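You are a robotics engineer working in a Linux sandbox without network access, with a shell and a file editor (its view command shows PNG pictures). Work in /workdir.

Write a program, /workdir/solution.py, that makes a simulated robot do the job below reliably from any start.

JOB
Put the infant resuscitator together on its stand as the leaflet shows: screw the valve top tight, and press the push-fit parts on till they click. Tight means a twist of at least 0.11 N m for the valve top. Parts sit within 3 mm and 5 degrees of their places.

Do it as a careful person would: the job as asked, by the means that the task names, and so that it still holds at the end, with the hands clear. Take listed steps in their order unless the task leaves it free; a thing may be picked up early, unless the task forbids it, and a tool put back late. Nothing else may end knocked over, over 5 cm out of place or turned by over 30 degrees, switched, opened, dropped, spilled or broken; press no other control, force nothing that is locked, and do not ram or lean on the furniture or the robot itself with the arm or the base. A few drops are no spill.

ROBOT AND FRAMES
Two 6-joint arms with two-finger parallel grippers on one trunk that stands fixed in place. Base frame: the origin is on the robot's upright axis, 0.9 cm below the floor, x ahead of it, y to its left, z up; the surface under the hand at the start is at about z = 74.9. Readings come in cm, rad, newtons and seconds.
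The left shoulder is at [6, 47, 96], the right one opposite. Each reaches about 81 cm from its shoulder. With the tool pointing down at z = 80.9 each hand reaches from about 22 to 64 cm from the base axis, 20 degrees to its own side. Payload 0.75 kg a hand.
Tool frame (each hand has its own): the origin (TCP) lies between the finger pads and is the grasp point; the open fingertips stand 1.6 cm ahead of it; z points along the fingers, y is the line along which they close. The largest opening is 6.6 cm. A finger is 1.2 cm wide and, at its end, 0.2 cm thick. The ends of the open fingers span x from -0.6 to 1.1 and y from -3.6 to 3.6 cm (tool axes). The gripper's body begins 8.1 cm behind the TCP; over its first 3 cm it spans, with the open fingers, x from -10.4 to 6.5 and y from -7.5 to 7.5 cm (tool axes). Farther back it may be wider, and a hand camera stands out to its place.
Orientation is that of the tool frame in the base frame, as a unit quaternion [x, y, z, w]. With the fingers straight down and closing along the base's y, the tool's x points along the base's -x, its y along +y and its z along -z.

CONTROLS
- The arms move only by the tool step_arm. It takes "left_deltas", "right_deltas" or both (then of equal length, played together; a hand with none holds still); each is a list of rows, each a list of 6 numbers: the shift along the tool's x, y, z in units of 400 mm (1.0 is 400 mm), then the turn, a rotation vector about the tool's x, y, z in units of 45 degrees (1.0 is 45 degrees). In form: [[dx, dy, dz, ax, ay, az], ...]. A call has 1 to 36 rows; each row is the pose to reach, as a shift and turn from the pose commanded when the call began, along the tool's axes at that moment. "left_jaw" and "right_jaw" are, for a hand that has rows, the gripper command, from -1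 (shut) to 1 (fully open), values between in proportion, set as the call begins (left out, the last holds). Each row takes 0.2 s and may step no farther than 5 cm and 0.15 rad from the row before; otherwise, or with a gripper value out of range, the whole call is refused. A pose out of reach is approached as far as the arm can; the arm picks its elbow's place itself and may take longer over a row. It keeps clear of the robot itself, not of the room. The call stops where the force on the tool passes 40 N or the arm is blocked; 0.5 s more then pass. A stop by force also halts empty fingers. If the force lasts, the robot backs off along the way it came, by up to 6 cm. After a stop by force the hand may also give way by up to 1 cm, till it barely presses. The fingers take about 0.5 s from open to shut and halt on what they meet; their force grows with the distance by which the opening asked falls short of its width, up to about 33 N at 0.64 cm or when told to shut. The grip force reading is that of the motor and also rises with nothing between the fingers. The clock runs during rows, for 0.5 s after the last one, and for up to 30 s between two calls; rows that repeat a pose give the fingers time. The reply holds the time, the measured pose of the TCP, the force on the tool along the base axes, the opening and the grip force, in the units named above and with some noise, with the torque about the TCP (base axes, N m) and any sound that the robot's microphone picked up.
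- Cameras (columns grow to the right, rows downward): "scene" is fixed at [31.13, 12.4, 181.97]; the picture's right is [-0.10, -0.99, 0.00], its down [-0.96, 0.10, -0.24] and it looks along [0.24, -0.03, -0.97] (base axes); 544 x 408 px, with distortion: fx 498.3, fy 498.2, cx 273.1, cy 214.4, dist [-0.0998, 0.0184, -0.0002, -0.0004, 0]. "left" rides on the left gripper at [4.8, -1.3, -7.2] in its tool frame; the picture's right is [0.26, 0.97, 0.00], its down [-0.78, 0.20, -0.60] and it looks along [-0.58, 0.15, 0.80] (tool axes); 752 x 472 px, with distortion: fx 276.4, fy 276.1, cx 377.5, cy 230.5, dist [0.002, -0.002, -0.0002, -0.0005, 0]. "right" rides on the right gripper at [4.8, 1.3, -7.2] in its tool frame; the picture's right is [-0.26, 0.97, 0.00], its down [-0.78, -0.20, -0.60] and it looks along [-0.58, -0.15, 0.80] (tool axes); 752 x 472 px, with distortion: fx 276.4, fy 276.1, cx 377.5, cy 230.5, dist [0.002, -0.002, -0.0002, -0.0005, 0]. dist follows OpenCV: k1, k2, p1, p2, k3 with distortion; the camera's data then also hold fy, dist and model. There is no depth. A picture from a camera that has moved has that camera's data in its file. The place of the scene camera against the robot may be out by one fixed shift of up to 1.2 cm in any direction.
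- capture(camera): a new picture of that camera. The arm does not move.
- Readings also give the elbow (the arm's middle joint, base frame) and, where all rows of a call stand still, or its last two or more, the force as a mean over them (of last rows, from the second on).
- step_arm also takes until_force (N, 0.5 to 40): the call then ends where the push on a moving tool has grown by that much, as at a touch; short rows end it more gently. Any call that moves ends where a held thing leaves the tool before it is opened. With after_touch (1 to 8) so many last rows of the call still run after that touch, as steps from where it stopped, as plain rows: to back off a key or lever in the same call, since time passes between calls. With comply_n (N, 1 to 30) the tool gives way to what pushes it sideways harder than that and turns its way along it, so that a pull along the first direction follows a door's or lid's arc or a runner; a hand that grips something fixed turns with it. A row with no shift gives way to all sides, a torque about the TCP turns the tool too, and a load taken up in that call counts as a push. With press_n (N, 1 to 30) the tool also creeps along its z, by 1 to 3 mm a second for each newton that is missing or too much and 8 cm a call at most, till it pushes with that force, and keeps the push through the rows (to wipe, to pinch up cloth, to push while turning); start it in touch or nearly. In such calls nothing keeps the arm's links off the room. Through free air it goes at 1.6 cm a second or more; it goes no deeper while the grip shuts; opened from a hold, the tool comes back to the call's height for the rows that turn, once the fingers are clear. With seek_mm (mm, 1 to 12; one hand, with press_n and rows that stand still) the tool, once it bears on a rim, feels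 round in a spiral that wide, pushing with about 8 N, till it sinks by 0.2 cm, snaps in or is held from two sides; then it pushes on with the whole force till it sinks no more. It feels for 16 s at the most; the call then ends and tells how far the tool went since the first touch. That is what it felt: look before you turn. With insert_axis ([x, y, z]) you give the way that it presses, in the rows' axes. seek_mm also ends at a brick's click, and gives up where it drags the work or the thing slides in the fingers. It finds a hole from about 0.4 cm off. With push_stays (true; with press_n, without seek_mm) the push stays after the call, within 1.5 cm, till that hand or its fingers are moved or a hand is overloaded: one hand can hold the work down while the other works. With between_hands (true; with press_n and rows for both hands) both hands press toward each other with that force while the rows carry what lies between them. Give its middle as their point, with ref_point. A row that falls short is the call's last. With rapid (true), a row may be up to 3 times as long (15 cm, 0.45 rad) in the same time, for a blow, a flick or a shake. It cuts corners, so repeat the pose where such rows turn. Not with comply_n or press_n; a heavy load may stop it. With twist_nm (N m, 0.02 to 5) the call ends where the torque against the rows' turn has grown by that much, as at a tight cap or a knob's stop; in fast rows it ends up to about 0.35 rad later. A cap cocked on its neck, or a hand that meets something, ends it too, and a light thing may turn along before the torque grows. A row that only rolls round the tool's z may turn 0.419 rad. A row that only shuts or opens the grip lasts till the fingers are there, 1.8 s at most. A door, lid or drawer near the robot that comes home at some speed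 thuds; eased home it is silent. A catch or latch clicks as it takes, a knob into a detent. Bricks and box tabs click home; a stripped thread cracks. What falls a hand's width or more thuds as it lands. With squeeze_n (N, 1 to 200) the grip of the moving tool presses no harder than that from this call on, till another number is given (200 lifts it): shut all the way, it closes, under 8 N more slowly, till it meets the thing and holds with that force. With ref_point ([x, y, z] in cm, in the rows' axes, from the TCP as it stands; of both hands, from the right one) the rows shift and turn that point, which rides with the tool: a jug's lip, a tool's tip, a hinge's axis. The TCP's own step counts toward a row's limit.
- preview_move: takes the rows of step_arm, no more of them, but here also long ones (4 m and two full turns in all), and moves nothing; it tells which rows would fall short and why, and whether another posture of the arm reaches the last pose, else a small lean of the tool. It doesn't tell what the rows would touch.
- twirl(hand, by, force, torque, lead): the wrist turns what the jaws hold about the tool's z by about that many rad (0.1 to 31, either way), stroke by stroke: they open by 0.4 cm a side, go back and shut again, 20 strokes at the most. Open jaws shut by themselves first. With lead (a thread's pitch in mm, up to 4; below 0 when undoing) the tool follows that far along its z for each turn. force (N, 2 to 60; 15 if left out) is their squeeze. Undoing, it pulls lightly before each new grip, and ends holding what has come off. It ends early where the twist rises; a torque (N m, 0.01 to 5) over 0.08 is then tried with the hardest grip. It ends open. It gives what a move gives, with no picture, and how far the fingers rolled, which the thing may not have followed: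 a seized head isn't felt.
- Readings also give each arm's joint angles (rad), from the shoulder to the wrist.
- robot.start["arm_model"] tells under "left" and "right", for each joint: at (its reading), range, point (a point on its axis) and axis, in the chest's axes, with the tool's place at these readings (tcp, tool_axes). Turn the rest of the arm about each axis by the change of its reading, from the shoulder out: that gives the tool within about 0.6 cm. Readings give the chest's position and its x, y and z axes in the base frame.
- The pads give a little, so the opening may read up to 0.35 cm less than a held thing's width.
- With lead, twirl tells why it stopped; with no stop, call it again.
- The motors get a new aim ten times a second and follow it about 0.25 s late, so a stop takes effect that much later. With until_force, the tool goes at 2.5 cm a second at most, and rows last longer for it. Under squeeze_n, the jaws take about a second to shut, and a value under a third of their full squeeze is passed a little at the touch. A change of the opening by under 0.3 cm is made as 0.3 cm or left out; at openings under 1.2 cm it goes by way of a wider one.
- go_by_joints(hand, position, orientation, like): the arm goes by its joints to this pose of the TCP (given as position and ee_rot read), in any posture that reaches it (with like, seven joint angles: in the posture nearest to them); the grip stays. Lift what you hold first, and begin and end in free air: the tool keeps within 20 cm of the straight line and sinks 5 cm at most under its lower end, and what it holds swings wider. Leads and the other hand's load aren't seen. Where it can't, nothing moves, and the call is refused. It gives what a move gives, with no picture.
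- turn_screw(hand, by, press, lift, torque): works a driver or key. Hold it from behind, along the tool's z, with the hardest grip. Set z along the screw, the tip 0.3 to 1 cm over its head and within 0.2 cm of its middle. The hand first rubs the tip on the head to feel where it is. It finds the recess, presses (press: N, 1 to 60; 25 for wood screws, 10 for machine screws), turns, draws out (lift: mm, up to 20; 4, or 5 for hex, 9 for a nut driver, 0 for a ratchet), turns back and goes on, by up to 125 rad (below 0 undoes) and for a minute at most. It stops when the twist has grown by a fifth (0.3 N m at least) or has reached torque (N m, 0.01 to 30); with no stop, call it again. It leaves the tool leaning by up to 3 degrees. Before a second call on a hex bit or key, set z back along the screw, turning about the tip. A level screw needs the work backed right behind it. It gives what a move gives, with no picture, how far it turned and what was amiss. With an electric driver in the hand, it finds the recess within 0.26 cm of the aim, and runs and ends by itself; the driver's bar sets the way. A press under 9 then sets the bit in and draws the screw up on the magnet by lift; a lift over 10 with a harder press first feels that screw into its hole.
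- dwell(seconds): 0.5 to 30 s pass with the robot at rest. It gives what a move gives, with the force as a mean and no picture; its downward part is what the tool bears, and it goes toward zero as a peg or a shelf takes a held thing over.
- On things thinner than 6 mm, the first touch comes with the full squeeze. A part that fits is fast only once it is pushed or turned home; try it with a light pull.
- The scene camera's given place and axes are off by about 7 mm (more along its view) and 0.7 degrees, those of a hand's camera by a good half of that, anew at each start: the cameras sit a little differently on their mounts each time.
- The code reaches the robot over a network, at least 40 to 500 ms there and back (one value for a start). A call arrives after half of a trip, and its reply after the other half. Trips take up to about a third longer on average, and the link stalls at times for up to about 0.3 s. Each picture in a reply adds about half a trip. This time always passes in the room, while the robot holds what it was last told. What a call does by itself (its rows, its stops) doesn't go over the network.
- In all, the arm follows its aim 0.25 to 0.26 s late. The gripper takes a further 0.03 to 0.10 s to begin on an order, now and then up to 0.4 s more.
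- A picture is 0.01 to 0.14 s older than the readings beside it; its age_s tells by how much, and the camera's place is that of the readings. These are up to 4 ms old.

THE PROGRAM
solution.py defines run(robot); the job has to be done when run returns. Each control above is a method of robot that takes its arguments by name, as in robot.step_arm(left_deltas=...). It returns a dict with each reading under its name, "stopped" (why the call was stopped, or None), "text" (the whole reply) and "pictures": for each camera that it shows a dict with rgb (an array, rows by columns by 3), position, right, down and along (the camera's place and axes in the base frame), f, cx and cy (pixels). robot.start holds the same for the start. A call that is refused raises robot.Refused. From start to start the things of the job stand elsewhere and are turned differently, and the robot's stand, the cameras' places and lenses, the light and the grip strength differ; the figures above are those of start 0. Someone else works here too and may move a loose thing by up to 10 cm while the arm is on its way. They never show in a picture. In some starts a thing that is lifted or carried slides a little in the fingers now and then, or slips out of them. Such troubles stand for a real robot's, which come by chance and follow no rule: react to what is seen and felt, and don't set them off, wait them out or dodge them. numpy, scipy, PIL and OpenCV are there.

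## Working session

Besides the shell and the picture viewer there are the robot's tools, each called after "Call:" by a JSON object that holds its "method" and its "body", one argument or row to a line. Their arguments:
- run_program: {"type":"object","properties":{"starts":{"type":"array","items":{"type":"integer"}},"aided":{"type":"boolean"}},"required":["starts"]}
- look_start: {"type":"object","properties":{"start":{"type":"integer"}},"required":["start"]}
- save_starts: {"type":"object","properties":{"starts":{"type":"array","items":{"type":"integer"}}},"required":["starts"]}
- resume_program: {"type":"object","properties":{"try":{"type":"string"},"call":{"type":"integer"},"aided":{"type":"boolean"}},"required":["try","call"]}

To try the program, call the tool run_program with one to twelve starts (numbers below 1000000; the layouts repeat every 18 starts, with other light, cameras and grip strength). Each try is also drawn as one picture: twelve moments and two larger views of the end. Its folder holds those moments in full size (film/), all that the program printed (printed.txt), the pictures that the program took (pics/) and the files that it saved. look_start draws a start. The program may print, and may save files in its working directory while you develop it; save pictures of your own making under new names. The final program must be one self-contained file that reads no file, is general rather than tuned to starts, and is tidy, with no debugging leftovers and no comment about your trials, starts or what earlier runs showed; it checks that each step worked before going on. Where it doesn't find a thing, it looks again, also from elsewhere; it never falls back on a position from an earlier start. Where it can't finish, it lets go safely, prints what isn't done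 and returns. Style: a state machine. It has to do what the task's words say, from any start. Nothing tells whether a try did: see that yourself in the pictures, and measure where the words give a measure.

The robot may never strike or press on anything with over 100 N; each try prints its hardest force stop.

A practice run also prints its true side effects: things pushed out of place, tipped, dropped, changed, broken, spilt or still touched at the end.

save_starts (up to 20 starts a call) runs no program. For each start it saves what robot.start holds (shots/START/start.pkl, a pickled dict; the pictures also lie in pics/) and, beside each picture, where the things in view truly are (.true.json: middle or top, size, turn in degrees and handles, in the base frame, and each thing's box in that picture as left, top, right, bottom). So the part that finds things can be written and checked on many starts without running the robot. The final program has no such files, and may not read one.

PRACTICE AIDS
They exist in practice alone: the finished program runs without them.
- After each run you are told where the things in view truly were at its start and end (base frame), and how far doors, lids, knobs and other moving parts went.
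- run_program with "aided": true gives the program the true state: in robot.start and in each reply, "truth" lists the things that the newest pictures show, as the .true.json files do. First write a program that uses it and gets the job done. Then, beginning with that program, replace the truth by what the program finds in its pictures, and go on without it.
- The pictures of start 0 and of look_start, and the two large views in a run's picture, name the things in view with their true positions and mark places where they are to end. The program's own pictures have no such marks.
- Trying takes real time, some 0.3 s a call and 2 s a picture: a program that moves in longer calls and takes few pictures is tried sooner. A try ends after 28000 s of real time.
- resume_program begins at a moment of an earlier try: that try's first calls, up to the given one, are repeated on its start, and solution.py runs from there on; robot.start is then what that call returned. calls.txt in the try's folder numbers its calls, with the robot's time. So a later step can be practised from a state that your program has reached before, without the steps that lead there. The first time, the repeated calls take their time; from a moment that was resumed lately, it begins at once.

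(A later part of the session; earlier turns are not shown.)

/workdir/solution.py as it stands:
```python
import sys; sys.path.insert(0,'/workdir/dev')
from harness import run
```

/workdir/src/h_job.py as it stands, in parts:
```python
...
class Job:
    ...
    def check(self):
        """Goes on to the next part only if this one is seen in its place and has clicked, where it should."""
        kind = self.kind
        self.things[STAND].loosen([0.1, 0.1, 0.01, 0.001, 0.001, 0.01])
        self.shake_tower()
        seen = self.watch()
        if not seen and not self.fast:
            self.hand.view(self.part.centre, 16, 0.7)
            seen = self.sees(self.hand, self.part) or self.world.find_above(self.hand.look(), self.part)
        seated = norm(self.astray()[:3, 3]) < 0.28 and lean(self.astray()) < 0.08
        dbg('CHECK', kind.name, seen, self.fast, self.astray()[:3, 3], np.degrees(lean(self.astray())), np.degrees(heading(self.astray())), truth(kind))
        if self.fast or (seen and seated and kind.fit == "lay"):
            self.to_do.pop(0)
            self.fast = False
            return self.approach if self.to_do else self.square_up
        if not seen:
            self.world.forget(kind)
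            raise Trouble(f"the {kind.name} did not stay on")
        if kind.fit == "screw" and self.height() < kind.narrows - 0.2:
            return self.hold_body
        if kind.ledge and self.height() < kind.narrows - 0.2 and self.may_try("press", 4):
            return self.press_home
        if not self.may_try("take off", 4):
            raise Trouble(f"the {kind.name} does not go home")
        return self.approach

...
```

```bash
cd /workdir && cat src/g_search.py; cat dev/harness.py dev/cfg.py lg dev/ed.py build.py
```

```text
# ---------------------------------------------------------------------------------------------
# Searching the table
# ---------------------------------------------------------------------------------------------

CELL = 0.5
GROUND = np.stack(np.meshgrid(np.arange(15, 90, CELL), np.arange(-75, 75, CELL), 0, indexing="ij"), -1)[:, :, 0]
Guess = collections.namedtuple("Guess", "quality kind pose centre")


def square(reach, step):
    """A level grid of points round the origin."""
    return np.stack(np.meshgrid(*[np.arange(-reach, reach + step / 2, step)] * 2, 0), -1)[:, :, 0]


def peak(layer):
    return np.unravel_index(layer.argmax(), layer.shape)


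class Search:
    """Looks for things anywhere on the table, in several pictures at once, and notes them in the world."""

    def __init__(self, world, pictures):
        self.world, self.pictures = world, pictures

    def overhead(self, layer_of):
        """A map of the table: the mean of what layer_of makes of each picture, where nothing is in the way."""
        total, count = 0.0, 0.01
        ground = GROUND + (self.world.floor(GROUND)[..., None] + 1) * UP
        for picture in self.pictures:
            points = put(inv(picture.pose), ground)
            shown = picture.shows(points[::2, ::2], self.world.screens(picture)).astype(np.float32)
            scale = picture.f / np.maximum(points[..., 2], 5)
            weight = cv2.erode(cv2.resize(shown, None, fx=2, fy=2), None) * scale
            total, count = total + weight * layer_of(picture, picture.pixels(points), scale), count + weight
        return total / count

    def support(self, lines, poses, slack):
        """For each pose, how well the pictures show edges within about slack pixels of these lines on it."""
        points = np.vstack([strew(a, b, 3.5) for a, b in lines])
        farther = np.vstack([strew(a, b, 3.5) + 0.1 * unit(b - a) for a, b in lines])
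        total, count = np.zeros(len(poses)), np.full(len(poses), 1.0 * len(points))
        for picture in self.pictures:
            maps = np.array([blurred(layer, slack) for layer in picture.edges_by_direction()])
            free = cv2.erode(blurred(picture.rgb.max(2), 4), np.ones((9, 9))) > 60
            for some in np.array_split(np.arange(len(poses)), len(poses) // 500 + 1):
                seen = inv(picture.pose) @ poses[some]
                at, on = (picture.pixels(p @ seen[:, :3, :3].swapaxes(1, 2) + seen[:, None, :3, 3]) for p in (points, farther))
                x, y = np.moveaxis(np.rint(at.clip(0, picture.size - 1)).astype(int), -1, 0)
                shown = picture.inside(at) & free[y, x]
                total[some] += (maps[direction((on - at)[..., ::-1] * [1, -1]), y, x] * shown).sum(1) / 255
                count[some] += shown.sum(1)
        return total / count

    def place_lines(self, lines, xs, ys):
        """The pose on the table, roughly facing the robot, at which these lines are best borne out."""
        x, y, yaw = grid(xs, ys, np.arange(-0.7, 0.71, 0.05))
        poses = self.world.table.pose @ shift(x, y) @ spin(Z, yaw)
        x, y, yaw = grid(*[np.linspace(-1, 1, 5)] * 3)
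        poses = np.concatenate(poses[self.support(lines, poses, 4).argsort()[-50:], None] @ shift(x, y) @ spin(Z, yaw / 40))
        return poses[self.support(lines, poses, 1.5).argmax()]

    def find_edge(self):
        self.world.edge = self.place_lines(np.array([[(0, -60, 0), (0, 60, 0)]]), np.arange(12, 46), 0)

    def find_leaflet(self):
        self.world.forget(LEAFLET)
        foot, top = LEAFLET.solids[0].corners[:4].reshape(2, 2, 3)
        lines = [*zip(foot, top), *(foot + share * (top - foot) for share in LEAFLET_RULES)]
        self.world.note(LEAFLET, self.place_lines(lines, np.arange(56, 101, 2), np.arange(-60, 61, 2)), 1.0)

    def find_trays(self):
        blue = self.overhead(lambda picture, pixels, _: likeness(picture.tints(pixels), TRAY.colour))
        x, y = np.mgrid[-36:37, -36:37] * CELL
        turns = spin(Z, np.arange(0, np.pi, 0.05))
        for _ in range(3):
            mats = [(np.abs(np.dstack([x, y]) @ turn[:2, :2]) < TRAY.solids[0].corners.max(0)[:2]).all(2) for turn in turns]
            scores = np.array([cv2.filter2D(blue.astype(np.float32), -1, mat / mat.sum()) for mat in mats])
            k, i, j = peak(scores)
            if scores.max() < 0.45:
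                break
            self.confirm(self.world.note(TRAY, self.world.table.pose @ shift(*GROUND[i, j]) @ turns[k], 1.0))
            blue[norm(GROUND - GROUND[i, j], axis=2) < 16] = 0

    def free(self, kind, spot):
        """Whether a part could lie there, with nothing known in its way."""
        return not kind.fit or all(
            norm((put(thing.pose, np.vstack([thing.kind.skins[0], thing.kind.centre])) - spot)[:, :2], axis=1).min() > 1
            for thing in self.world.everything if thing.kind is not TRAY)

    def spots(self, kinds):
        """For each kind the free places that have its colour and edges across each other, the most marked first."""
        def marks(picture, pixels, scale):
            edges = [sample(blurred(layer, 1.5), pixels) / np.float32(255) for layer in picture.edges_by_direction()]
            tints, layers = picture.tints(pixels), []
            for kind in kinds:
                spread = np.array([blurred(layer, 0.5 * kind.size / CELL) for layer in edges])
                crossing = np.sqrt(np.multiply(*np.split(spread, 2))).mean(0)
                layers.append(scale * crossing * blurred(likeness(tints, kind.colour) ** 8, 0.3 * kind.size / CELL))
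            return np.array(layers)

        for kind, layer in zip(kinds, self.overhead(marks) * (self.world.inland(GROUND) > 0)):
            peaks = (layer >= cv2.dilate(layer, np.ones((7, 7)))) & (layer > 0.05 * layer.max())
            spots = GROUND[peaks][(-layer[peaks]).argsort()[:30]]
            yield [spot + self.world.floor(spot) * UP for spot in spots if self.free(kind, spot)]

    def views(self, point):
        """The few pictures that show a place best, with their screens."""
        found = []
        for picture in sorted(self.pictures, key=lambda picture: norm(picture.pose[:3, 3] - point) / picture.f):
            screens = self.world.screens(picture)
            if picture.shows(put(inv(picture.pose), point + 1.5 * (AROUND + UP)), screens).mean() > 0.8:
                found.append((picture, screens))
                if len(found) == 3:
                    break
        return found

    def scan(self, kind, rests, spot, views, reach):
        """The poses near a place that best fit the edges in the views: one for each of a few turns, the best first."""
        places = spot + square(reach, 0.15)
        places[..., 2] = self.world.floor(places) if kind.fit else self.world.table.pose[2, 3]
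        scores = 0.0
        for picture, _ in views:
            back = inv(picture.pose) @ shift(*spot)
            centre = put(rests[0], kind.centre)
            pixels = picture.pixels(put(back, centre + places - spot)) - picture.pixels(put(back, centre))
            span = int(min(np.abs(pixels).max() + 2, 70))
            slid = [Outline(picture, kind, back @ pose, spacing=max(span / 10, 2)).slide(span) for pose in rests]
            scores += np.array([sample(blurred(cv2.dilate(each, None), 1.0), pixels + span) for each in slid])
        best = scores.max((1, 2))
        turns = [k for k in (-best).argsort() if best[k] >= max(np.roll(best, 2 - k)[:5].max(), 0.85 * best.max())]
        return [shift(*places[peak(scores[k])]) @ rests[k] for k in turns[:3]]

    def judge(self, kind, pose, views):
        """How well a thing at about this pose fits the views, in shape and colour."""
        fits = []
        for picture, screens in views:
            carried = adjoint(inv(pose) @ self.world.table.pose)
            doubt = carried @ self.world.expect(picture, self.world.table)[1] @ carried.T + np.diag([0.2] * 3 + [0.04] * 3) ** 2
            fits.append(track(picture, kind, inv(picture.pose) @ pose, doubt, screens))
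        return sum(fit.quality * fit.share for fit in fits) / max(sum(fit.share for fit in fits), 0.6 * len(fits))

    def confirm(self, thing):
        for picture in sorted(self.pictures, key=lambda picture: norm(picture.pose[:3, 3] - thing.centre) / picture.f):
            self.world.measure(picture, thing, strict=True)

    def guesses(self, kind, spots, thorough):
        """Where a thing may be, tried place by place until one is plainly right."""
        found = []
        for rank, spot in enumerate(spots):
            views = self.views(spot)
            misled = sum(norm(spot - place) < kind.size + 2 for place in self.world.false_leads[kind])
            for face, rests in enumerate(kind.rests):
                unusual = face >= kind.faces
                if views and (not unusual or thorough and rank < 6):
                    for pose in self.scan(kind, rests, spot, views, 0.7 * kind.size + 1.2):
                        quality = self.judge(kind, pose, views) - 0.08 * unusual - 0.1 * misled
                        found.append(Guess(quality, kind, pose, put(pose, kind.centre)))
                        if quality < 0.3:
                            break
            if any(guess.quality > 0.74 for guess in found):
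                break
        return found

    def find(self, kinds, needed, thorough=False):
        """Notes those of the kinds that are found, each at a place of its own; thorough means on any face."""
        kinds = [kind for kind in kinds if kind not in self.world.things]
        guesses = [guess for kind, spots in zip(kinds, self.spots(kinds)) for guess in self.guesses(kind, spots, thorough)]
        guesses.sort(key=lambda guess: -guess.quality)
        best, gain = {}, np.zeros((len(kinds), len(guesses)))
        for guess in guesses[::-1]:
            place = next(i for i, other in enumerate(guesses) if norm((other.centre - guess.centre)[:2]) < 2.5)
            cell = kinds.index(guess.kind), place
            best[cell], gain[cell] = guess, max(guess.quality - 0.35, 0)
        found = []
        for guess in filter(None, map(best.get, zip(*linear_sum_assignment(gain, maximize=True)))):
            dbg('guess', guess.kind.name, guess.quality, guess.centre, np.degrees(lean(guess.pose)))
            if guess.quality > needed:
                found.append(self.world.note(guess.kind, guess.pose, 3.0 if guess.kind is SOCKET else 0.4))
        for thing in found:
            self.confirm(thing)

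    def find_stand(self):
        """The pale plate hardly shows, so the black socket is looked for first."""
        things = self.world.things
        self.find([SOCKET], 0.65)
        if SOCKET not in things:
            raise Trouble("the stand is not to be found")
        spot = things[SOCKET].pose[:3, 3]
        self.world.forget(SOCKET)
        turns = (heading(things[STAND].pose) if STAND in things else 0) + np.linspace(-np.pi / 4, np.pi / 4, 40)
        self.confirm(self.world.note(STAND, self.scan(STAND, spin(Z, turns), spot, self.views(spot), 0.5)[0], 0.3))

    def find_all(self, parts):
        """Finds these parts afresh, and whatever else stands on the table."""
        self.world.forget(TRAY, LEAFLET, *parts)
        self.find_trays()
        self.find_edge()
        if STAND not in self.world.things:
            self.find_stand()
        self.find_leaflet()
        self.find(parts, 0.6)
        self.find(parts, 0.42, thorough=True)
        self.find_leaflet()

    def find_again(self, parts):
        """Measures parts in a single close picture; those that are not plainly where they were are sought in it."""
        lost = {}
        for part in parts:
            fit = self.world.measure(self.pictures[0], self.world.note(part.kind, part.pose, 0.4), strict=True)
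            if fit.quality < 0.62 and fit.share > 0.8:
                lost[part.kind] = part.centre
        self.world.forget(*lost)
        self.find(lost, 0.48, thorough=True)
        for kind, place in lost.items():
            if kind not in self.world.things:
                self.world.false_leads[kind].append(place)
"""dev wrapper: records calls, checkpoints states, logs errors against truth. Config in /workdir/dev/cfg.py"""
import main, lib, pickle, os, time, glob, traceback, importlib
from main import *
np.set_printoptions(precision=2,suppress=True,linewidth=220)
NAMES={'stand':'resuscitator stand','bag':'resuscitator bag','leaflet':'resuscitator leaflet'}
KINDS={k.name:k for k in vars(main).values() if isinstance(k,Kind)}
Kind.__reduce__=lambda s:(kind_named,(s.name,))
def kind_named(n): return KINDS[n]
Link.__getstate__=lambda s:{k:(v if k!='reply' else {a:b for a,b in v.items() if a!='pictures'}) for k,v in s.__dict__.items() if k!='robot'}
class G: truth={};f=None;rec=None;pic=0;t0=0;job=None;k=0
def log(*a): print(G.rec.n-1,*a,file=G.f,flush=True)
main.print=lambda *a:(log('PRINT',*a),print(*a))
main.dbg=lambda *a:log('   dbg',*[np.round(x,2) if isinstance(x,float) else x for x in a])
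main.truth=lambda k:(lambda t:t and '%s %s yaw %d tilt %d'%(k.name,t['centre'],t['yaw'],t['tilt']))(tr(k))
def tcentre(kind,t): return np.array([{'valve body':2,'exhaust diverter':.55}.get(kind.name,0),0,t['size'][2]/2])
def tr(kind): return G.truth.get(NAMES.get(kind.name,kind.name))
def truepose(kind,t):
    R=spin(Z,np.radians(t['yaw'])+{'exhaust diverter':np.pi,'leaflet':np.pi/2}.get(kind.name,0))@spin(Y,np.radians(t['tilt']))
    return shift(*t['centre'])@R@shift(*-tcentre(kind,t))
def overlay(pic,kind,pose,screens,text,size=240):
    o=Outline(pic,kind,pose,screens,3.);cc=put(pose,kind.centre);c=pic.pixels(cc);h=max(kind.size*pic.f/max(cc[2],3)*1.15,16)
    im,M=lib.crop((255*(pic.rgb/255)**.75).astype(np.uint8),c,h,size)
    for p,w in zip(o.pixels@M[:,:2].T+M[:,2],o.weights): cv2.circle(im,tuple(int(v) for v in np.rint(p*8)),6,(255,0,255) if w>.3 else (255,255,0),-1,cv2.LINE_AA,3)
    if pic.camera.parent: im=im[::-1,::-1].copy()
    im[:14]//=3;cv2.putText(im,text,(2,11),0,.4,(255,255,255),1,cv2.LINE_AA);return im
_pic=Link.picture
def picture(self,camera):
    o=self.robot.capture(camera=camera)
    for n,t in lib.truth(o).items():
        old=G.truth.get(n);j=G.job;k=KINDS.get({v:k for k,v in NAMES.items()}.get(n,n));T=j and j.things.get(k)
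        if old and norm(np.subtract(t['centre'],old['centre']))>1 and not (T and k is j.kind and T.parent is not j.world.table): log('  !! MOVED',n,old['centre'],t['centre'],t.get('tilt'))
    G.truth.update(lib.truth(o));o['pictures'][camera]['cam']=camera;return o['pictures'][camera]
Link.picture=picture
_measure=World.measure
def measure(self,pic,thing,*a,**k):
    c0=thing.centre;fit=_measure(self,pic,thing,*a,**k);t=tr(thing.kind);P=thing.pose
    if fit.share>0.02:
        log('   see',pic.data['cam'],thing.kind.name,'q %.2f sh %.2f d %.0f'%(fit.quality,fit.share,norm(fit.pose[:3,3])),'moved',thing.centre-c0,*(('err',put(P,tcentre(thing.kind,t))-t['centre'],'tilt %.1f/%d'%(np.degrees(lean(P)),t['tilt'])) if t else ('tilt %.1f'%np.degrees(lean(P)),)))
        G.k+=1;cv2.imwrite('fits/%04d_%04d.jpg'%(G.rec.n-1,G.k),overlay(pic,thing.kind,fit.pose,self.screens(pic,thing),'%d %s %s %.2f'%(G.rec.n-1,pic.data['cam'][0],thing.kind.name,fit.quality))[...,::-1])
    return fit
World.measure=measure
_call=Link.call
def call(self,name,**kw):
    o=_call(self,name,**kw)
    x=[l for l in o['text'].split('\n') if not l.startswith(('left_','right_','chest','time','right joints','left joints','stops so'))]
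    if x:log('  !!',x)
    return o
Link.call=call
_jaw=Arm.set_jaw
def set_jaw(self,*a,**k):
    _jaw(self,*a,**k);log('   jaw',self.side,a,'gap',self.gap,'force',self.grip_force)
Arm.set_jaw=set_jaw
_follow=Arm.follow
def follow(self,path,pace=1.,free=True,**k):
    q=self.q.copy();_follow(self,path,pace,free,**k)
    if free: print(self.side=='left' and 1 or 0,*q,*path[-1],*self.aim,*self.q,*self.urge,file=open('moves.txt','a'))
Arm.follow=follow
_line=Hand.line
def line(self,pose,*a,**k):
    r=_line(self,pose,*a,**k);log('   line',self.side,'miss',put(self.pose,TIP)-put(pose,TIP),'q',self.q,'dq',np.round(1000*(self.q-self.arm.ik(pose,self.q)),1),'lean %.0f'%np.degrees(np.pi-lean(pose)));return r
Hand.line=line
_step=Job.step
def step(self,state):
    n=G.rec.n-1;name=state.__name__
    log('STATE',name,self.kind.name if self.to_do else '','t %.0f cpu %.0f'%(self.link.reply['time_s'],time.process_time()-G.t0))
    pickle.dump((self,name,G.truth),open('ck/%04d_%s.pkl'%(n,name),'wb'))
    if G.cfg.stop(self,name): return None
    return _step(self,state)
Job.step=step
_note=World.note
def note(self,kind,pose,spread):
    new=kind not in self.things;T=_note(self,kind,pose,spread);t=tr(kind)
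    if new: log('   found',kind.name,T.centre,'tilt %.0f'%np.degrees(lean(pose)),*(('true',t['centre'],t['tilt']) if t else ()))
    return T
World.note=note
def run(robot,resume=None,rec=None):
    import cfg;G.cfg=cfg;G.t0=time.process_time()
    for d in('fits','ck'):os.makedirs(d,exist_ok=True)
    G.f=open('log.txt','w');G.seen=open('seen.pkl','wb');G.rec=robot=rec or lib.Rec(robot)
    try:
        if resume or robot.start['time_s']>0:
            r,n,*nm=resume or cfg.RESUME
            job,name,G.truth=pickle.load(open(sorted(glob.glob(f'/workdir/runs/{r}*/ck/{n:04d}_{nm[0] if nm else ""}*.pkl'),key=os.path.getmtime)[0],'rb'));job.link.robot=robot;robot.n=n+1;G.job=job
            job.run(getattr(job,getattr(cfg,'STATE',None) or name))
        else:
            G.truth=lib.truth(robot.start);G.job=job=Job(robot);job.run(job.survey)
    except Exception:
        log(traceback.format_exc());print(traceback.format_exc()[-150:])
    log('END cpu %.0f'%(time.process_time()-G.t0))
from harness import *
RESUME=None
def stop(job,name): return name=='recover' and job.tries['recover',len(job.to_do)]>3
#!/bin/bash
# lg run [pattern]
grep -E "${2:-dbg|!!|STATE|jaw|Error|Trouble|File}" /workdir/runs/$1*/log.txt | cut -c1-${3:-200}
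import re,glob
def sub(old,new,count=1):
    F=[f for f in glob.glob('/workdir/src/?_*.py')+['/workdir/dev/harness.py'] if old in open(f).read()]
    assert len(F)==1,(F,old);s=open(F[0]).read();assert count==0 or s.count(old)==count,(s.count(old),old);open(F[0],'w').write(s.replace(old,new))
def fn(file,name,new):
    "replace a def (with its decorators) in src/<file>_*.py"
    f=glob.glob(f'/workdir/src/{file}_*.py')[0];L=open(f).read().split('\n')
    I=[i for i,l in enumerate(L) if re.match(rf'\s*(def|class) {name}\b',l)];assert len(I)==1,(name,I)
    i=I[0];ind=len(L[i])-len(L[i].lstrip());j=i+1
    while j<len(L) and (not L[j].strip() or len(L[j])-len(L[j].lstrip())>ind):j+=1
    if new.strip():
        while not L[j-1].strip():j-=1
    while L[i-1].strip().startswith('@'):i-=1
    open(f,'w').write('\n'.join(L[:i]+(new.strip('\n').split('\n') if new.strip() else [])+L[j:]))
import glob,sys
src=''.join(open(f).read() for f in sorted(glob.glob('/workdir/src/?_*.py')))
open('/workdir/dev/main.py','w').write(src)
if 'final' in sys.argv: open('/workdir/solution.py','w').write(src)
else: open('/workdir/solution.py','w').write("import sys; sys.path.insert(0,'/workdir/dev')\nfrom harness import run\n")
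print(src.count('\n'),'lines')
```

```bash
cd /workdir && sed -i 's/find_above/measure_above/' src/h_job.py && python build.py && awk '/STATE approach face mask/{p=1} p' runs/026_start38/log.txt | grep -vE "^[0-9]+ +line" | cut -c1-190 | grep -E "STATE|dbg|!!|jaw|limiter|valve body" | tail -70
```

```text
2184 lines
709    dbg lower 0 [-0.01  0.05  1.51] 5.5 4.9
710    dbg lower 0 [-0.05  0.04  1.17] 5.5 4.3
712    see left valve body q 0.88 sh 0.21 d 25 moved [ 0.02  0.02 -0.  ] err [ 0.45  0.   -0.31] tilt 0.9/0
713    dbg seen [-0.03  0.04  1.14] 0.82
714    dbg lower 0 [-0.14 -0.14  0.54] 5.5 0.6
718    dbg lower 0 [0.12 0.05 0.14] 5.5 5.9
719    dbg lower 1 [0.11 0.01 0.12] 5.5 4.4
720    dbg lower 2 [0.07 0.05 0.12] 5.5 5.2
721    dbg lower 3 [0.21 0.12 0.13] 5.5 12.0
723    see left valve body q 0.87 sh 0.21 d 25 moved [ 0.12  0.07 -0.  ] err [ 0.46 -0.04 -0.3 ] tilt 1.1/0
724    dbg seen [0.05 0.08 0.15] 1.34
724 STATE push face mask t 1508 cpu 121
725    jaw right (0,) gap 5.46 force 32.1
731   !! ['heard: snap']
731    dbg press 17.66 [-0.05 -0.02  0.06] [-5.4, -10.0, 12.6]
731 STATE release face mask t 1519 cpu 121
733    jaw right (6.6,) gap 6.55 force 0.0
734 STATE check face mask t 1525 cpu 121
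735    see left valve body q 0.84 sh 0.24 d 25 moved [-0.06 -0.05 -0.  ] err [ 0.36  0.01 -0.31] tilt 1.1/0
736    see right valve body q 0.00 sh 0.20 d 23 moved [0. 0. 0.] err [ 0.36 -0.01 -0.31] tilt 1.0/0
736    dbg CHECK face mask True True [0.02 0.02 0.05] 1.13 0.01 face mask [37.3, -2.4, 99.7] yaw -101 tilt 0
736 STATE approach pressure limiter t 1525 cpu 122
740    see right pressure limiter q 0.75 sh 1.00 d 17 moved [ 0.11 -0.   -0.04] err [ 0.59  0.16 -0.49] tilt 89.8/90
740 STATE pick pressure limiter t 1548 cpu 123
740    dbg hold 1.25 80.0 [-0.15  0.45  2.    0.09  0.84  0.35]
742    see right pressure limiter q 0.68 sh 1.00 d 14 moved [-0.02 -0.01  0.  ] err [ 0.57  0.16 -0.49] tilt 89.8/90
744    see right pressure limiter q 0.63 sh 1.00 d 11 moved [ 0.01 -0.01 -0.01] err [ 0.58  0.14 -0.5 ] tilt 89.8/90
749    jaw right (0.0, 6) gap 2.03 force 5.2
750    jaw right (0.0,) gap 1.99 force 31.7
752    see right pressure limiter q 0.61 sh 0.88 d 9 moved [-0.03  0.02  0.  ] err [ 0.62  0.1  -0.52] tilt 90.2/90
752 STATE carry pressure limiter t 1572 cpu 123
756 STATE align pressure limiter t 1592 cpu 124
757    see right pressure limiter q 0.62 sh 0.88 d 9 moved [-0.   -0.01 -0.  ] err [ 0.58  0.13 -0.37] tilt 0.9/1
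758    see left valve body q 0.79 sh 0.38 d 17 moved [ 0.05 -0.02 -0.  ] err [ 0.38  0.03 -0.38] tilt 0.7/0
759    see left pressure limiter q 0.77 sh 0.73 d 17 moved [-0.07 -0.03  0.02] err [ 0.52  0.1  -0.36] tilt 0.8/1
760    see right pressure limiter q 0.60 sh 0.88 d 9 moved [0.   0.01 0.  ] err [ 0.51  0.11 -0.36] tilt 1.0/1
762    see left pressure limiter q 0.76 sh 0.69 d 18 moved [-0.02 -0.01 -0.1 ] err [ 0.49  0.11 -0.39] tilt 0.6/1
763    see right pressure limiter q 0.58 sh 0.88 d 9 moved [0. 0. 0.] err [ 0.49  0.12 -0.35] tilt 0.6/1
763 STATE insert pressure limiter t 1596 cpu 125
764    dbg lower 0 [-0.02 -0.06  1.05] 1.99 4.9
769    dbg lower 0 [-0.06 -0.01  0.57] 1.99 1.7
774    dbg lower 0 [ 0.08 -0.08  0.44] 1.99 4.9
775    see right pressure limiter q 0.60 sh 0.62 d 9 moved [0.01 0.01 0.  ] err [ 0.49  0.12 -0.36] tilt 0.9/1
776    see left pressure limiter q 0.76 sh 0.72 d 18 moved [-0.01 -0.   -0.06] err [ 0.48  0.12 -0.41] tilt 1.1/1
777    see right pressure limiter q 0.60 sh 0.63 d 9 moved [0. 0. 0.] err [ 0.47  0.14 -0.39] tilt 1.1/1
777    dbg seen [ 0.1  -0.07  0.45] 0.4
778    dbg lower 0 [ 0.01 -0.02  0.24] 1.99 8.4
779    dbg lower 1 [ 0.02 -0.07  0.23] 1.99 7.8
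780    dbg lower 0 [ 0.   -0.02  0.15] 1.99 8.9
781    dbg lower 0 [-0.03 -0.05  0.05] 1.99 6.7
782    see right pressure limiter q 0.65 sh 0.48 d 9 moved [ 0.    0.01 -0.01] err [ 0.5   0.14 -0.39] tilt 0.7/1
783    see left pressure limiter q 0.71 sh 0.69 d 18 moved [-0.01  0.   -0.04] err [ 0.48  0.14 -0.44] tilt 0.9/1
784    see right pressure limiter q 0.62 sh 0.43 d 9 moved [ 0. -0.  0.] err [ 0.52  0.1  -0.46] tilt 0.8/1
784    dbg seen [ 0.43 -0.43  0.01] 1.35
784 STATE push pressure limiter t 1622 cpu 127
785    jaw right (0,) gap 1.99 force 31.7
789    dbg press 13.0 [-0.2  -0.49 -1.58] [-0.2, -1.3, 5.2]
789 STATE release pressure limiter t 1631 cpu 127
791    jaw right (4.4,) gap 4.37 force 0.4
792   !! ['heard: thud']
792 STATE check pressure limiter t 1639 cpu 128
793   !! MOVED lip valve [37.2, -2.6, 96.4] [38.9, -18.7, 77.3] 85
793   !! MOVED membrane ring [37.2, -2.7, 96.7] [39.0, -19.2, 77.3] 85
793   !! MOVED valve body [37.0, -4.5, 93.6] [36.3, -16.5, 76.7] 85
793   !! MOVED valve top [37.3, -2.7, 97.2] [39.0, -19.4, 77.4] 85
793   !! MOVED exhaust diverter [37.4, -2.1, 97.0] [39.5, -19.1, 77.5] 85
793   !! MOVED face mask [37.2, -2.8, 99.8] [39.6, -22.0, 77.6] 85
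793    see left pressure limiter q 0.01 sh 0.89 d 18 moved [0. 0. 0.] err [ 4.4   7.08 19.02] tilt 0.7/92
794    see right pressure limiter q 0.01 sh 1.00 d 13 moved [0. 0. 0.] err [ 3.5   6.98 19.12] tilt 0.7/90
796    see right pressure limiter q 0.00 sh 1.00 d 20 moved [0. 0. 0.] err [ 3.5   6.98 19.12] tilt 0.7/90
```

```bash
cd /workdir && awk '/STATE insert pressure/{p=1} p' runs/026_start38/log.txt | cut -c1-200 | grep -vE "see (left|right) (lip|membrane|exhaust|face|valve top)" | tail -52; ls runs/026_start38 runs/026_start38/pics | tail -30
```

```text
769    dbg lower 0 [-0.06 -0.01  0.57] 1.99 1.7
774    line right miss [ 0.11 -0.    0.17] q [ 0.92  0.23  2.29  0.07 -0.78 -0.05] dq [-1.7  0.6 -1.2 -0.4 -7.5  1.4] lean 80
774    dbg lower 0 [ 0.08 -0.08  0.44] 1.99 4.9
775    see right pressure limiter q 0.60 sh 0.62 d 9 moved [0.01 0.01 0.  ] err [ 0.49  0.12 -0.36] tilt 0.9/1
776    see left pressure limiter q 0.76 sh 0.72 d 18 moved [-0.01 -0.   -0.06] err [ 0.48  0.12 -0.41] tilt 1.1/1
777    see right pressure limiter q 0.60 sh 0.63 d 9 moved [0. 0. 0.] err [ 0.47  0.14 -0.39] tilt 1.1/1
777    dbg seen [ 0.1  -0.07  0.45] 0.4
778    line right miss [ 0.01 -0.01  0.34] q [ 0.93  0.24  2.3   0.07 -0.81 -0.04] dq [ 0.8 -4.4  1.2  3.2 -7.9 -1.9] lean 80
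778    dbg lower 0 [ 0.01 -0.02  0.24] 1.99 8.4
779    line right miss [ 0.06 -0.05  0.33] q [ 0.93  0.24  2.3   0.07 -0.81 -0.04] dq [-0.6 -4.2  1.1  2.4 -7.8  0.1] lean 80
779    dbg lower 1 [ 0.02 -0.07  0.23] 1.99 7.8
780    line right miss [ 0.01 -0.02  0.38] q [ 0.93  0.24  2.3   0.07 -0.8  -0.04] dq [-0.3 -8.   0.4  0.8  0.7  2.7] lean 80
780    dbg lower 0 [ 0.   -0.02  0.15] 1.99 8.9
781    line right miss [ 0.02 -0.06  0.16] q [ 0.93  0.24  2.3   0.06 -0.8  -0.04] dq [-1.6 -3.9  1.3 -1.8 -0.3  3.1] lean 80
781    dbg lower 0 [-0.03 -0.05  0.05] 1.99 6.7
782    see right pressure limiter q 0.65 sh 0.48 d 9 moved [ 0.    0.01 -0.01] err [ 0.5   0.14 -0.39] tilt 0.7/1
783    see left pressure limiter q 0.71 sh 0.69 d 18 moved [-0.01  0.   -0.04] err [ 0.48  0.14 -0.44] tilt 0.9/1
784    see right pressure limiter q 0.62 sh 0.43 d 9 moved [ 0. -0.  0.] err [ 0.52  0.1  -0.46] tilt 0.8/1
784    dbg seen [ 0.43 -0.43  0.01] 1.35
784 STATE push pressure limiter t 1622 cpu 127
785    jaw right (0,) gap 1.99 force 31.7
789    dbg press 13.0 [-0.2  -0.49 -1.58] [-0.2, -1.3, 5.2]
789 STATE release pressure limiter t 1631 cpu 127
791    jaw right (4.4,) gap 4.37 force 0.4
792   !! ['heard: thud']
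792    line right miss [-0.07 -0.03 -0.13] q [ 1.04  0.1   2.44  0.38 -0.8  -0.2 ] dq [ 1.6 -0.2  1.6  3.7  3.4 -5.7] lean 79
792 STATE check pressure limiter t 1639 cpu 128
793   !! MOVED lip valve [37.2, -2.6, 96.4] [38.9, -18.7, 77.3] 85
793   !! MOVED membrane ring [37.2, -2.7, 96.7] [39.0, -19.2, 77.3] 85
793   !! MOVED valve body [37.0, -4.5, 93.6] [36.3, -16.5, 76.7] 85
793   !! MOVED valve top [37.3, -2.7, 97.2] [39.0, -19.4, 77.4] 85
793   !! MOVED exhaust diverter [37.4, -2.1, 97.0] [39.5, -19.1, 77.5] 85
793   !! MOVED face mask [37.2, -2.8, 99.8] [39.6, -22.0, 77.6] 85
793    see left pressure limiter q 0.01 sh 0.89 d 18 moved [0. 0. 0.] err [ 4.4   7.08 19.02] tilt 0.7/92
794    see right pressure limiter q 0.01 sh 1.00 d 13 moved [0. 0. 0.] err [ 3.5   6.98 19.12] tilt 0.7/90
796    see right pressure limiter q 0.00 sh 1.00 d 20 moved [0. 0. 0.] err [ 3.5   6.98 19.12] tilt 0.7/90
796 Traceback (most recent call last):
  File "/workdir/dev/harness.py", line 86, in run
    G.truth=lib.truth(robot.start);G.job=job=Job(robot);job.run(job.survey)
                                                        ~~~~~~~^^^^^^^^^^^^
  File "/workdir/dev/main.py", line 1638, in run
    state = self.step(state)
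  File "/workdir/dev/harness.py", line 68, in step
    return _step(self,state)
  File "/workdir/dev/main.py", line 1642, in step
    return state()
  File "/workdir/dev/main.py", line 1999, in check
    seen = self.sees(self.hand, self.part) or self.world.find_above(self.hand.look(), self.part)
                                              ^^^^^^^^^^^^^^^^^^^^^
AttributeError: 'World' object has no attribute 'find_above'

796 END cpu 129
814_right.json
814_right.png
815_left.json
815_left.png
816_left.json
816_left.png
817_right.json
817_right.png
819_left.json
819_left.png
820_right.json
820_right.png
832_right.json
832_right.png
833_left.json
833_left.png
834_right.json
834_right.png
839_right.json
839_right.png
840_left.json
840_left.png
841_right.json
841_right.png
850_left.json
850_left.png
851_right.json
851_right.png
854_right.json
854_right.png
```

```bash
cd /workdir && for r in 36 38 44; do echo == $r; grep -E "dbg press|snap|CHECK" runs/026_start$r/log.txt | cut -c1-150; done
```

```text
== 36
127    dbg CHECK intake housing True False [-0.01  0.09 -0.01] 0.57 -0.0 intake housing [41.0, 4.4, 79.2] yaw -39 tilt 0
172    dbg CHECK intake disc True False [-0.04  0.01  0.07] 0.83 -0.0 intake disc [40.9, 4.4, 81.3] yaw 77 tilt 0
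228    dbg press 18.26 [ 0.05 -0.18  0.14] [1.2, -3.1, 18.6]
233    dbg CHECK bag True False [-0.01 -0.1   0.24] 0.73 -0.0 bag [40.9, 4.5, 86.3] yaw 103 tilt 0
253   !! ['heard: snap']
253    dbg press 22 [-0.01  0.01  0.01] [-0.8, 0.7, 23.1]
257    dbg CHECK bag True True [-0.02 -0.03  0.22] 0.59 -0.0 bag [41.0, 4.4, 86.2] yaw 103 tilt 0
306   !! ['heard: snap']
306    dbg press 17.49 [-0.04  0.09 -0.03] [4.5, -3.8, 21.3]
311    dbg CHECK valve body True True [-0.01 -0.   -0.03] 0.51 0.01 valve body [39.9, 2.7, 93.5] yaw -120 tilt 0
349    dbg CHECK lip valve True False [0.01 0.07 0.02] 1.2 -0.0 lip valve [40.9, 4.4, 96.2] yaw -99 tilt 0
402    dbg press 6 [0.11 0.05 0.48] [6.4, 8.2, 13.7]
542    dbg CHECK valve top True True [-0.09  0.01 -0.05] 3.11 0.0 valve top [41.0, 4.1, 97.0] yaw 162 tilt 0
588    dbg CHECK membrane ring True False [-0.04  0.06  0.11] 1.14 -0.0 membrane ring [41.1, 4.2, 96.5] yaw 5 tilt 0
667    dbg press 17.1 [ 0.06 -0.06  0.13] [-6.2, -11.3, 16.2]
668   !! ['heard: snap']
672    dbg CHECK exhaust diverter True False [-0.02 -0.03  0.09] 1.4 -0.22 exhaust diverter [41.1, 4.7, 96.8] yaw -101 tilt 0
679    dbg press 4 [ 0.01 -0.06  0.42] [13.0, 19.5, 2.9]
683    dbg CHECK exhaust diverter True True [-0.04 -0.02  0.07] 1.11 0.31 exhaust diverter [41.1, 4.7, 96.8] yaw -101 tilt 0
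803   !! ['heard: snap']
803    dbg press 17.55 [ 0.01 -0.02  0.12] [-2.6, -4.6, 16.4]
808    dbg CHECK face mask True True [-0.02 -0.04  0.12] 0.79 -0.0 face mask [41.0, 4.1, 99.6] yaw 130 tilt 0
851   !! ['heard: snap']
851    dbg press 17.49 [ 0.1  -0.09 -0.13] [-1.9, -3.4, 15.6]
856    dbg CHECK pressure limiter True True [ 0.03  0.02 -0.05] 0.71 0.0 pressure limiter [40.2, -0.8, 95.5] yaw -126 tilt 0
== 38
121    dbg CHECK intake housing True False [-0.09 -0.    0.03] 0.72 0.0 intake housing [37.3, -2.5, 79.3] yaw -152 tilt 0
208    dbg CHECK intake disc True False [-0.04 -0.03  0.05] 1.3 -0.01 intake disc [37.3, -2.5, 81.4] yaw -65 tilt 0
275   !! ['heard: snap']
275    dbg press 18.32 [-0.15 -0.17  0.13] [2.4, -3.6, 19.5]
280    dbg CHECK bag True True [ 0.12 -0.06  0.11] 0.96 -0.0 bag [37.3, -2.5, 86.3] yaw 105 tilt 0
328   !! ['heard: snap']
328    dbg press 17.05 [-0.09 -0.11 -0.03] [-7.8, 5.9, 16.3]
333    dbg CHECK valve body True True [ 0.07 -0.   -0.03] 1.2 0.87 valve body [37.1, -4.5, 93.6] yaw -96 tilt 0
373    dbg CHECK lip valve True False [-0.01  0.01  0.04] 0.74 0.0 lip valve [37.3, -2.5, 96.3] yaw -86 tilt 0
426    dbg press 6 [0.   0.03 0.47] [3.4, 5.2, 11.7]
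561    dbg CHECK valve top True True [ 0.   -0.04  0.07] 1.44 0.01 valve top [37.3, -2.5, 97.2] yaw 129 tilt 0
607    dbg CHECK membrane ring True False [-0.01  0.05  0.06] 0.36 -0.0 membrane ring [37.2, -2.5, 96.7] yaw 132 tilt 0
666   !! ['heard: snap']
666    dbg press 16.89 [ 0.03 -0.01 -0.12] [-6.1, -6.6, 17.0]
671    dbg CHECK exhaust diverter True True [-0.02 -0.03 -0.01] 0.26 -4.73 exhaust diverter [37.4, -1.9, 96.9] yaw -100 tilt 0
731   !! ['heard: snap']
731    dbg press 17.66 [-0.05 -0.02  0.06] [-5.4, -10.0, 12.6]
736    dbg CHECK face mask True True [0.02 0.02 0.05] 1.13 0.01 face mask [37.3, -2.4, 99.7] yaw -101 tilt 0
789    dbg press 13.0 [-0.2  -0.49 -1.58] [-0.2, -1.3, 5.2]
== 44
121    dbg CHECK intake housing True False [ 0.01 -0.02 -0.01] 0.55 -0.0 intake housing [40.0, 3.8, 79.3] yaw 143 tilt 0
175    dbg CHECK intake disc True False [0.02 0.05 0.07] 0.7 -0.0 intake disc [39.9, 3.7, 81.4] yaw 145 tilt 0
235    dbg press 16.39 [-0.01 -0.05  0.15] [3.0, -3.2, 21.1]
240    dbg CHECK bag True False [ 0.02 -0.03  0.18] 0.06 0.0 bag [40.1, 3.8, 86.4] yaw 129 tilt 0
259   !! ['heard: snap']
259    dbg press 25 [-0.1   0.03 -0.  ] [3.2, -5.0, 24.1]
263    dbg CHECK bag True True [0.04 0.   0.19] 0.4 -0.0 bag [40.0, 3.8, 86.3] yaw 129 tilt 0
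315   !! ['heard: snap']
315    dbg press 16.0 [ 0.03 -0.01  0.04] [-2.2, 5.6, 11.3]
320    dbg CHECK valve body True True [ 0.03  0.04 -0.  ] 1.16 0.48 valve body [39.2, 1.9, 93.6] yaw -113 tilt 0
359    dbg CHECK lip valve True False [-0.1  -0.02  0.01] 1.09 -0.01 lip valve [40.1, 3.7, 96.3] yaw -55 tilt 0
406    dbg press 6 [0.17 0.11 0.45] [0.4, 0.6, 8.9]
532    dbg CHECK valve top True False [-0.   -0.    0.32] 0.03 0.0 valve top [40.0, 3.8, 97.2] yaw 163 tilt 0
585    dbg CHECK valve top True True [ 0.04 -0.02  0.07] 0.66 -0.0 valve top [40.0, 3.8, 97.2] yaw 28 tilt 0
633    dbg CHECK membrane ring True False [-0.04 -0.02  0.07] 0.69 0.0 membrane ring [40.0, 3.9, 96.7] yaw -120 tilt 0
690   !! ['heard: snap']
690    dbg press 15.9 [-0.15 -0.26 -0.12] [-4.8, -6.9, 12.9]
695    dbg CHECK exhaust diverter True True [ 0.03 -0.03 -0.05] 0.66 -0.01 exhaust diverter [40.2, 4.3, 96.9] yaw -108 tilt 0
751    dbg press 16.17 [-0.09 -0.15  0.1 ] [3.9, 6.9, 13.3]
756    dbg CHECK face mask True False [0.02 0.05 0.14] 0.73 0.0 face mask [40.0, 3.7, 99.8] yaw -22 tilt 0
773   !! ['heard: snap']
773    dbg press 28 [-0.24 -0.27 -0.11] [-0.8, -0.7, 19.3]
777    dbg CHECK face mask True True [0.03 0.03 0.13] 0.72 -0.0 face mask [40.0, 3.7, 99.7] yaw -22 tilt 0
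829    dbg press 13.0 [-0.05 -0.36 -1.76] [1.8, -0.1, 5.0]
```

```bash
cd /workdir && for r in 36 37 40; do echo == $r; awk '/STATE approach face mask/{p=1} /STATE approach pressure/{p=0} p' runs/026_start$r/log.txt | grep -E "STATE|PRINT|!!|jaw|see .* face mask|found|guess|dbg hold" | cut -c1-170 | head -${N:-42}; done
```

```text
== 36
683 STATE approach face mask t 1432 cpu 154
685    see right face mask q 0.75 sh 1.00 d 21 moved [ 0.11  0.01 -0.  ] err [ 0.72  0.16 -0.18] tilt 0.0/0
685 STATE pick face mask t 1439 cpu 155
685    dbg hold 0.96 35.0 [ 0.11  0.69  1.56  0.83  0.67 -1.53]
687    see right face mask q 0.68 sh 1.00 d 16 moved [ 0.04 -0.02 -0.01] err [ 0.76  0.14 -0.18] tilt 0.0/0
689    see right face mask q 0.65 sh 1.00 d 13 moved [ 0.    0.   -0.01] err [ 0.76  0.14 -0.19] tilt 0.0/0
693    jaw right (5.0, 6) gap 4.84 force 0.5
694    jaw right (5.0,) gap 4.84 force 0.6
696    see right face mask q 0.69 sh 0.96 d 12 moved [-0.    0.   -0.07] err [ 0.71  0.22 -0.15] tilt 0.3/0
696 STATE carry face mask t 1465 cpu 156
699 STATE align face mask t 1482 cpu 156
700    see right face mask q 0.01 sh 0.96 d 12 moved [0. 0. 0.] err [-17.52  35.08  25.16] tilt 1.0/0
701    see right face mask q 0.02 sh 0.96 d 12 moved [0. 0. 0.] err [-17.52  35.08  25.16] tilt 1.0/0
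702    see right face mask q 0.02 sh 1.00 d 12 moved [0. 0. 0.] err [-17.52  35.08  25.16] tilt 1.0/0
702 PRINT align: the face mask has left the fingers
702 STATE recover face mask t 1482 cpu 157
705    see right face mask q 0.01 sh 0.96 d 12 moved [0. 0. 0.] err [-17.57  35.05  24.57] tilt 0.6/0
706    see right face mask q 0.02 sh 0.97 d 12 moved [0. 0. 0.] err [-17.57  35.05  24.57] tilt 0.6/0
707    see right face mask q 0.02 sh 0.94 d 13 moved [0. 0. 0.] err [-17.57  35.05  24.57] tilt 0.6/0
708    jaw left (6.6,) gap 6.44 force 0.1
715 STATE approach face mask t 1522 cpu 158
715 STATE search face mask t 1522 cpu 158
738    found tray [43.5  41.5  75.17] tilt 0
738    found tray [ 54.   -24.    75.14] tilt 0
738    found leaflet [87.4  -9.   83.57] tilt 0 true [85.2, -9.4, 88.2] 0
738    dbg guess face mask 0.66 [ 59.36 -30.59  77.56] 0.0
738    found face mask [ 59.36 -30.59  77.56] tilt 0 true [58.7, -30.8, 77.7] 0
738    dbg guess pressure limiter 0.73 [46.34 -7.81 75.79] 89.76
738    found pressure limiter [46.34 -7.81 75.79] tilt 90 true [45.7, -8.0, 75.9] 90
738    see right face mask q 0.68 sh 1.00 d 44 moved [ 0.04 -0.09  0.  ] err [ 0.7   0.13 -0.14] tilt 0.0/0
738    see right face mask q 0.64 sh 1.00 d 47 moved [0.04 0.02 0.  ] err [ 0.74  0.15 -0.14] tilt 0.0/0
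738    see right face mask q 0.59 sh 0.94 d 51 moved [-0.03  0.02  0.  ] err [ 0.72  0.17 -0.14] tilt 0.0/0
738    see right face mask q 0.54 sh 1.00 d 56 moved [0. 0. 0.] err [ 0.72  0.17 -0.14] tilt 0.0/0
738    see scene face mask q 0.77 sh 1.00 d 103 moved [-0.07 -0.    0.  ] err [ 0.65  0.17 -0.13] tilt 0.0/0
738    found leaflet [87.4  -9.   83.57] tilt 0 true [85.2, -9.4, 88.2] 0
738 STATE approach face mask t 1568 cpu 174
740    see right face mask q 0.72 sh 1.00 d 21 moved [ 0.04 -0.07 -0.  ] err [ 0.67  0.09 -0.14] tilt 0.0/0
740 STATE pick face mask t 1589 cpu 174
740    dbg hold 0.96 35.0 [ 0.13  0.69  1.55  0.82  0.65 -1.48]
742    see right face mask q 0.66 sh 1.00 d 16 moved [ 0.02  0.   -0.01] err [ 0.69  0.1  -0.14] tilt 0.0/0
744    see right face mask q 0.64 sh 1.00 d 13 moved [ 0.    0.   -0.01] err [ 0.69  0.1  -0.15] tilt 0.0/0
754    jaw right (5.0, 6) gap 4.84 force 0.3
== 37
647 STATE approach face mask t 1290 cpu 116
650    see right face mask q 0.72 sh 1.00 d 21 moved [ 0.06 -0.17 -0.  ] err [-0.3  -0.09 -0.14] tilt 0.0/0
650 STATE pick face mask t 1306 cpu 116
650    dbg hold 0.38 10.0 [-0.2   0.42  1.98 -0.01  0.57  0.04]
652    see right face mask q 0.76 sh 1.00 d 17 moved [ 0.  0. -0.] err [-0.3  -0.08 -0.14] tilt 0.1/0
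654    see right face mask q 0.75 sh 1.00 d 14 moved [ 0.03 -0.01  0.  ] err [-0.27 -0.09 -0.14] tilt 0.1/0
656    jaw right (5.0, 6) gap 4.84 force 0.4
657    jaw right (5.0,) gap 4.84 force 0.9
659    see right face mask q 0.60 sh 0.97 d 13 moved [-0.15  0.05 -0.39] err [-0.45 -0.09  0.33] tilt 0.9/0
659 STATE carry face mask t 1323 cpu 118
663 STATE align face mask t 1342 cpu 118
664    see right face mask q 0.08 sh 0.97 d 13 moved [0. 0. 0.] err [-10.88  44.66  25.18] tilt 0.2/69
665    see right face mask q 0.10 sh 0.96 d 13 moved [0. 0. 0.] err [-10.88  44.66  25.18] tilt 0.2/69
666    see right face mask q 0.09 sh 0.95 d 13 moved [0. 0. 0.] err [-10.88  44.66  25.18] tilt 0.2/69
666 PRINT align: the face mask has left the fingers
666 STATE recover face mask t 1342 cpu 119
669    see right face mask q 0.08 sh 0.97 d 13 moved [0. 0. 0.] err [-10.87  44.67  24.98] tilt 0.4/69
670    see right face mask q 0.09 sh 0.96 d 13 moved [0. 0. 0.] err [-10.87  44.67  24.98] tilt 0.4/69
671    see right face mask q 0.09 sh 0.94 d 13 moved [0. 0. 0.] err [-10.87  44.67  24.98] tilt 0.4/69
672    jaw left (6.6,) gap 6.6 force 0.1
680 STATE approach face mask t 1384 cpu 120
680 STATE search face mask t 1384 cpu 120
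703    found tray [50.   11.   74.39] tilt 0
703    found tray [ 41.5  -44.5   74.38] tilt 0
703    found leaflet [ 72.92 -37.51  82.82] tilt 0 true [71.6, -37.2, 87.3] 0
703    dbg guess face mask 0.38 [ 42.61 -53.74  76.77] 0.0
703    dbg guess pressure limiter 0.83 [ 39.29 -48.86  75.8 ] 89.76
703    found pressure limiter [ 39.29 -48.86  75.8 ] tilt 90 true [39.5, -48.9, 75.9] 90
703    dbg guess face mask 0.59 [ 43.66 -54.49  76.92] 68.11
703    found face mask [ 43.66 -54.49  76.92] tilt 68 true [43.9, -54.5, 77.0] 69
703    see right face mask q 0.59 sh 0.40 d 45 moved [0. 0. 0.] err [-0.24  0.01 -0.08] tilt 68.1/69
703    see right face mask q 0.64 sh 1.00 d 45 moved [-0.09  0.04 -0.01] err [-0.33  0.05 -0.08] tilt 68.1/69
703    see right face mask q 0.63 sh 1.00 d 50 moved [-0.01 -0.   -0.03] err [-0.34  0.05 -0.11] tilt 68.1/69
703    see right face mask q 0.70 sh 0.89 d 55 moved [-0.01  0.01 -0.01] err [-0.35  0.06 -0.12] tilt 68.2/69
703    see scene face mask q 0.65 sh 1.00 d 108 moved [ 0.03 -0.   -0.01] err [-0.31  0.05 -0.13] tilt 68.2/69
703    found leaflet [ 72.92 -37.51  82.82] tilt 0 true [71.6, -37.2, 87.3] 0
703 STATE approach face mask t 1427 cpu 144
705    see right face mask q 0.71 sh 1.00 d 21 moved [ 0.04 -0.11 -0.03] err [-0.27 -0.06 -0.16] tilt 68.2/69
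705 STATE pick face mask t 1455 cpu 145
705    dbg hold 0.86 -15.0 [-0.17  0.46  2.63  0.07 -0.87 -0.01]
707    see right face mask q 0.60 sh 0.88 d 15 moved [-0.   -0.04  0.01] err [-0.27 -0.09 -0.14] tilt 68.2/69
709    see right face mask q 0.06 sh 1.00 d 14 moved [0. 0. 0.] err [-0.27 -0.09 -0.14] tilt 68.2/69
== 40
685 STATE approach face mask t 1549 cpu 126
688    see right face mask q 0.82 sh 1.00 d 21 moved [-0.11 -0.06 -0.  ] err [ 0.16 -0.15  0.11] tilt 0.0/0
688 STATE pick face mask t 1562 cpu 126
688    dbg hold 0.65 25.0 [ 0.54  0.59  1.76  0.6   0.83 -1.87]
690    see right face mask q 0.75 sh 1.00 d 16 moved [-0.02 -0.   -0.  ] err [ 0.13 -0.15  0.11] tilt 0.0/0
692    see right face mask q 0.75 sh 1.00 d 14 moved [ 0.    0.01 -0.  ] err [ 0.14 -0.14  0.11] tilt 0.1/0
697    jaw right (5.0, 6) gap 4.99 force 1.3
698    jaw right (5.0,) gap 4.96 force 1.0
700    see right face mask q 0.69 sh 0.95 d 12 moved [ 0.01 -0.03 -0.36] err [ 0.2  -0.25  0.19] tilt 0.3/0
700 STATE carry face mask t 1591 cpu 127
702   !! ['heard: thud, thud']
703 STATE align face mask t 1610 cpu 128
704    see right face mask q 0.03 sh 0.99 d 12 moved [0. 0. 0.] err [-12.17  18.45  25.37] tilt 1.0/69
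705    see right face mask q 0.04 sh 0.93 d 10 moved [0. 0. 0.] err [-12.17  18.45  25.37] tilt 1.0/69
706    see right face mask q 0.04 sh 0.90 d 12 moved [0. 0. 0.] err [-12.17  18.45  25.37] tilt 1.0/69
706 PRINT align: the face mask has left the fingers
706 STATE recover face mask t 1610 cpu 128
709    see right face mask q 0.03 sh 0.97 d 12 moved [0. 0. 0.] err [-12.16  18.45  25.02] tilt 1.4/69
710    see right face mask q 0.03 sh 0.95 d 11 moved [0. 0. 0.] err [-12.16  18.45  25.02] tilt 1.4/69
711    see right face mask q 0.04 sh 0.99 d 12 moved [0. 0. 0.] err [-12.16  18.45  25.02] tilt 1.4/69
719 STATE approach face mask t 1653 cpu 129
719 STATE search face mask t 1653 cpu 129
742    found tray [48.5  31.   74.16] tilt 0
742    found tray [ 54.   -27.5   74.15] tilt 0
742    found leaflet [ 84.94 -15.05  82.61] tilt 0 true [82.9, -14.4, 86.9] 0
742    dbg guess pressure limiter 0.76 [ 66.69 -29.86  74.73] 89.76
742    found pressure limiter [ 66.69 -29.86  74.73] tilt 90 true [66.3, -29.5, 74.6] 90
742    dbg guess face mask 0.64 [ 52.46 -22.49  76.65] 68.11
742    found face mask [ 52.46 -22.49  76.65] tilt 68 true [52.1, -22.2, 76.5] 69
742    see right face mask q 0.68 sh 0.79 d 42 moved [-0.03  0.03 -0.  ] err [ 0.34 -0.26  0.15] tilt 68.1/69
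742    see right face mask q 0.68 sh 1.00 d 43 moved [ 0.    0.02 -0.02] err [ 0.34 -0.24  0.13] tilt 68.1/69
742    see right face mask q 0.77 sh 1.00 d 45 moved [-0.02 -0.   -0.01] err [ 0.32 -0.24  0.13] tilt 68.1/69
742    see right face mask q 0.63 sh 1.00 d 48 moved [ 0.01 -0.    0.  ] err [ 0.33 -0.25  0.13] tilt 68.1/69
742    see right face mask q 0.74 sh 1.00 d 51 moved [ 0.   -0.    0.01] err [ 0.33 -0.25  0.14] tilt 68.2/69
742    found leaflet [ 84.94 -15.05  82.62] tilt 0 true [82.9, -14.4, 86.9] 0
742 STATE approach face mask t 1702 cpu 152
744    see right face mask q 0.68 sh 1.00 d 19 moved [-0.11 -0.    0.  ] err [ 0.22 -0.25  0.14] tilt 68.2/69
744 STATE pick face mask t 1731 cpu 152
744    dbg hold 1.13 90.0 [ 0.6   0.73  1.45 -0.46  0.84  1.38]
746    see right face mask q 0.67 sh 0.93 d 14 moved [ 0.03 -0.02  0.  ] err [ 0.25 -0.26  0.14] tilt 68.2/69
748    see right face mask q 0.65 sh 1.00 d 11 moved [ 0.01 -0.01 -0.01] err [ 0.26 -0.27  0.14] tilt 68.2/69
751    jaw right (5.0, 6) gap 5.37 force 8.8
```

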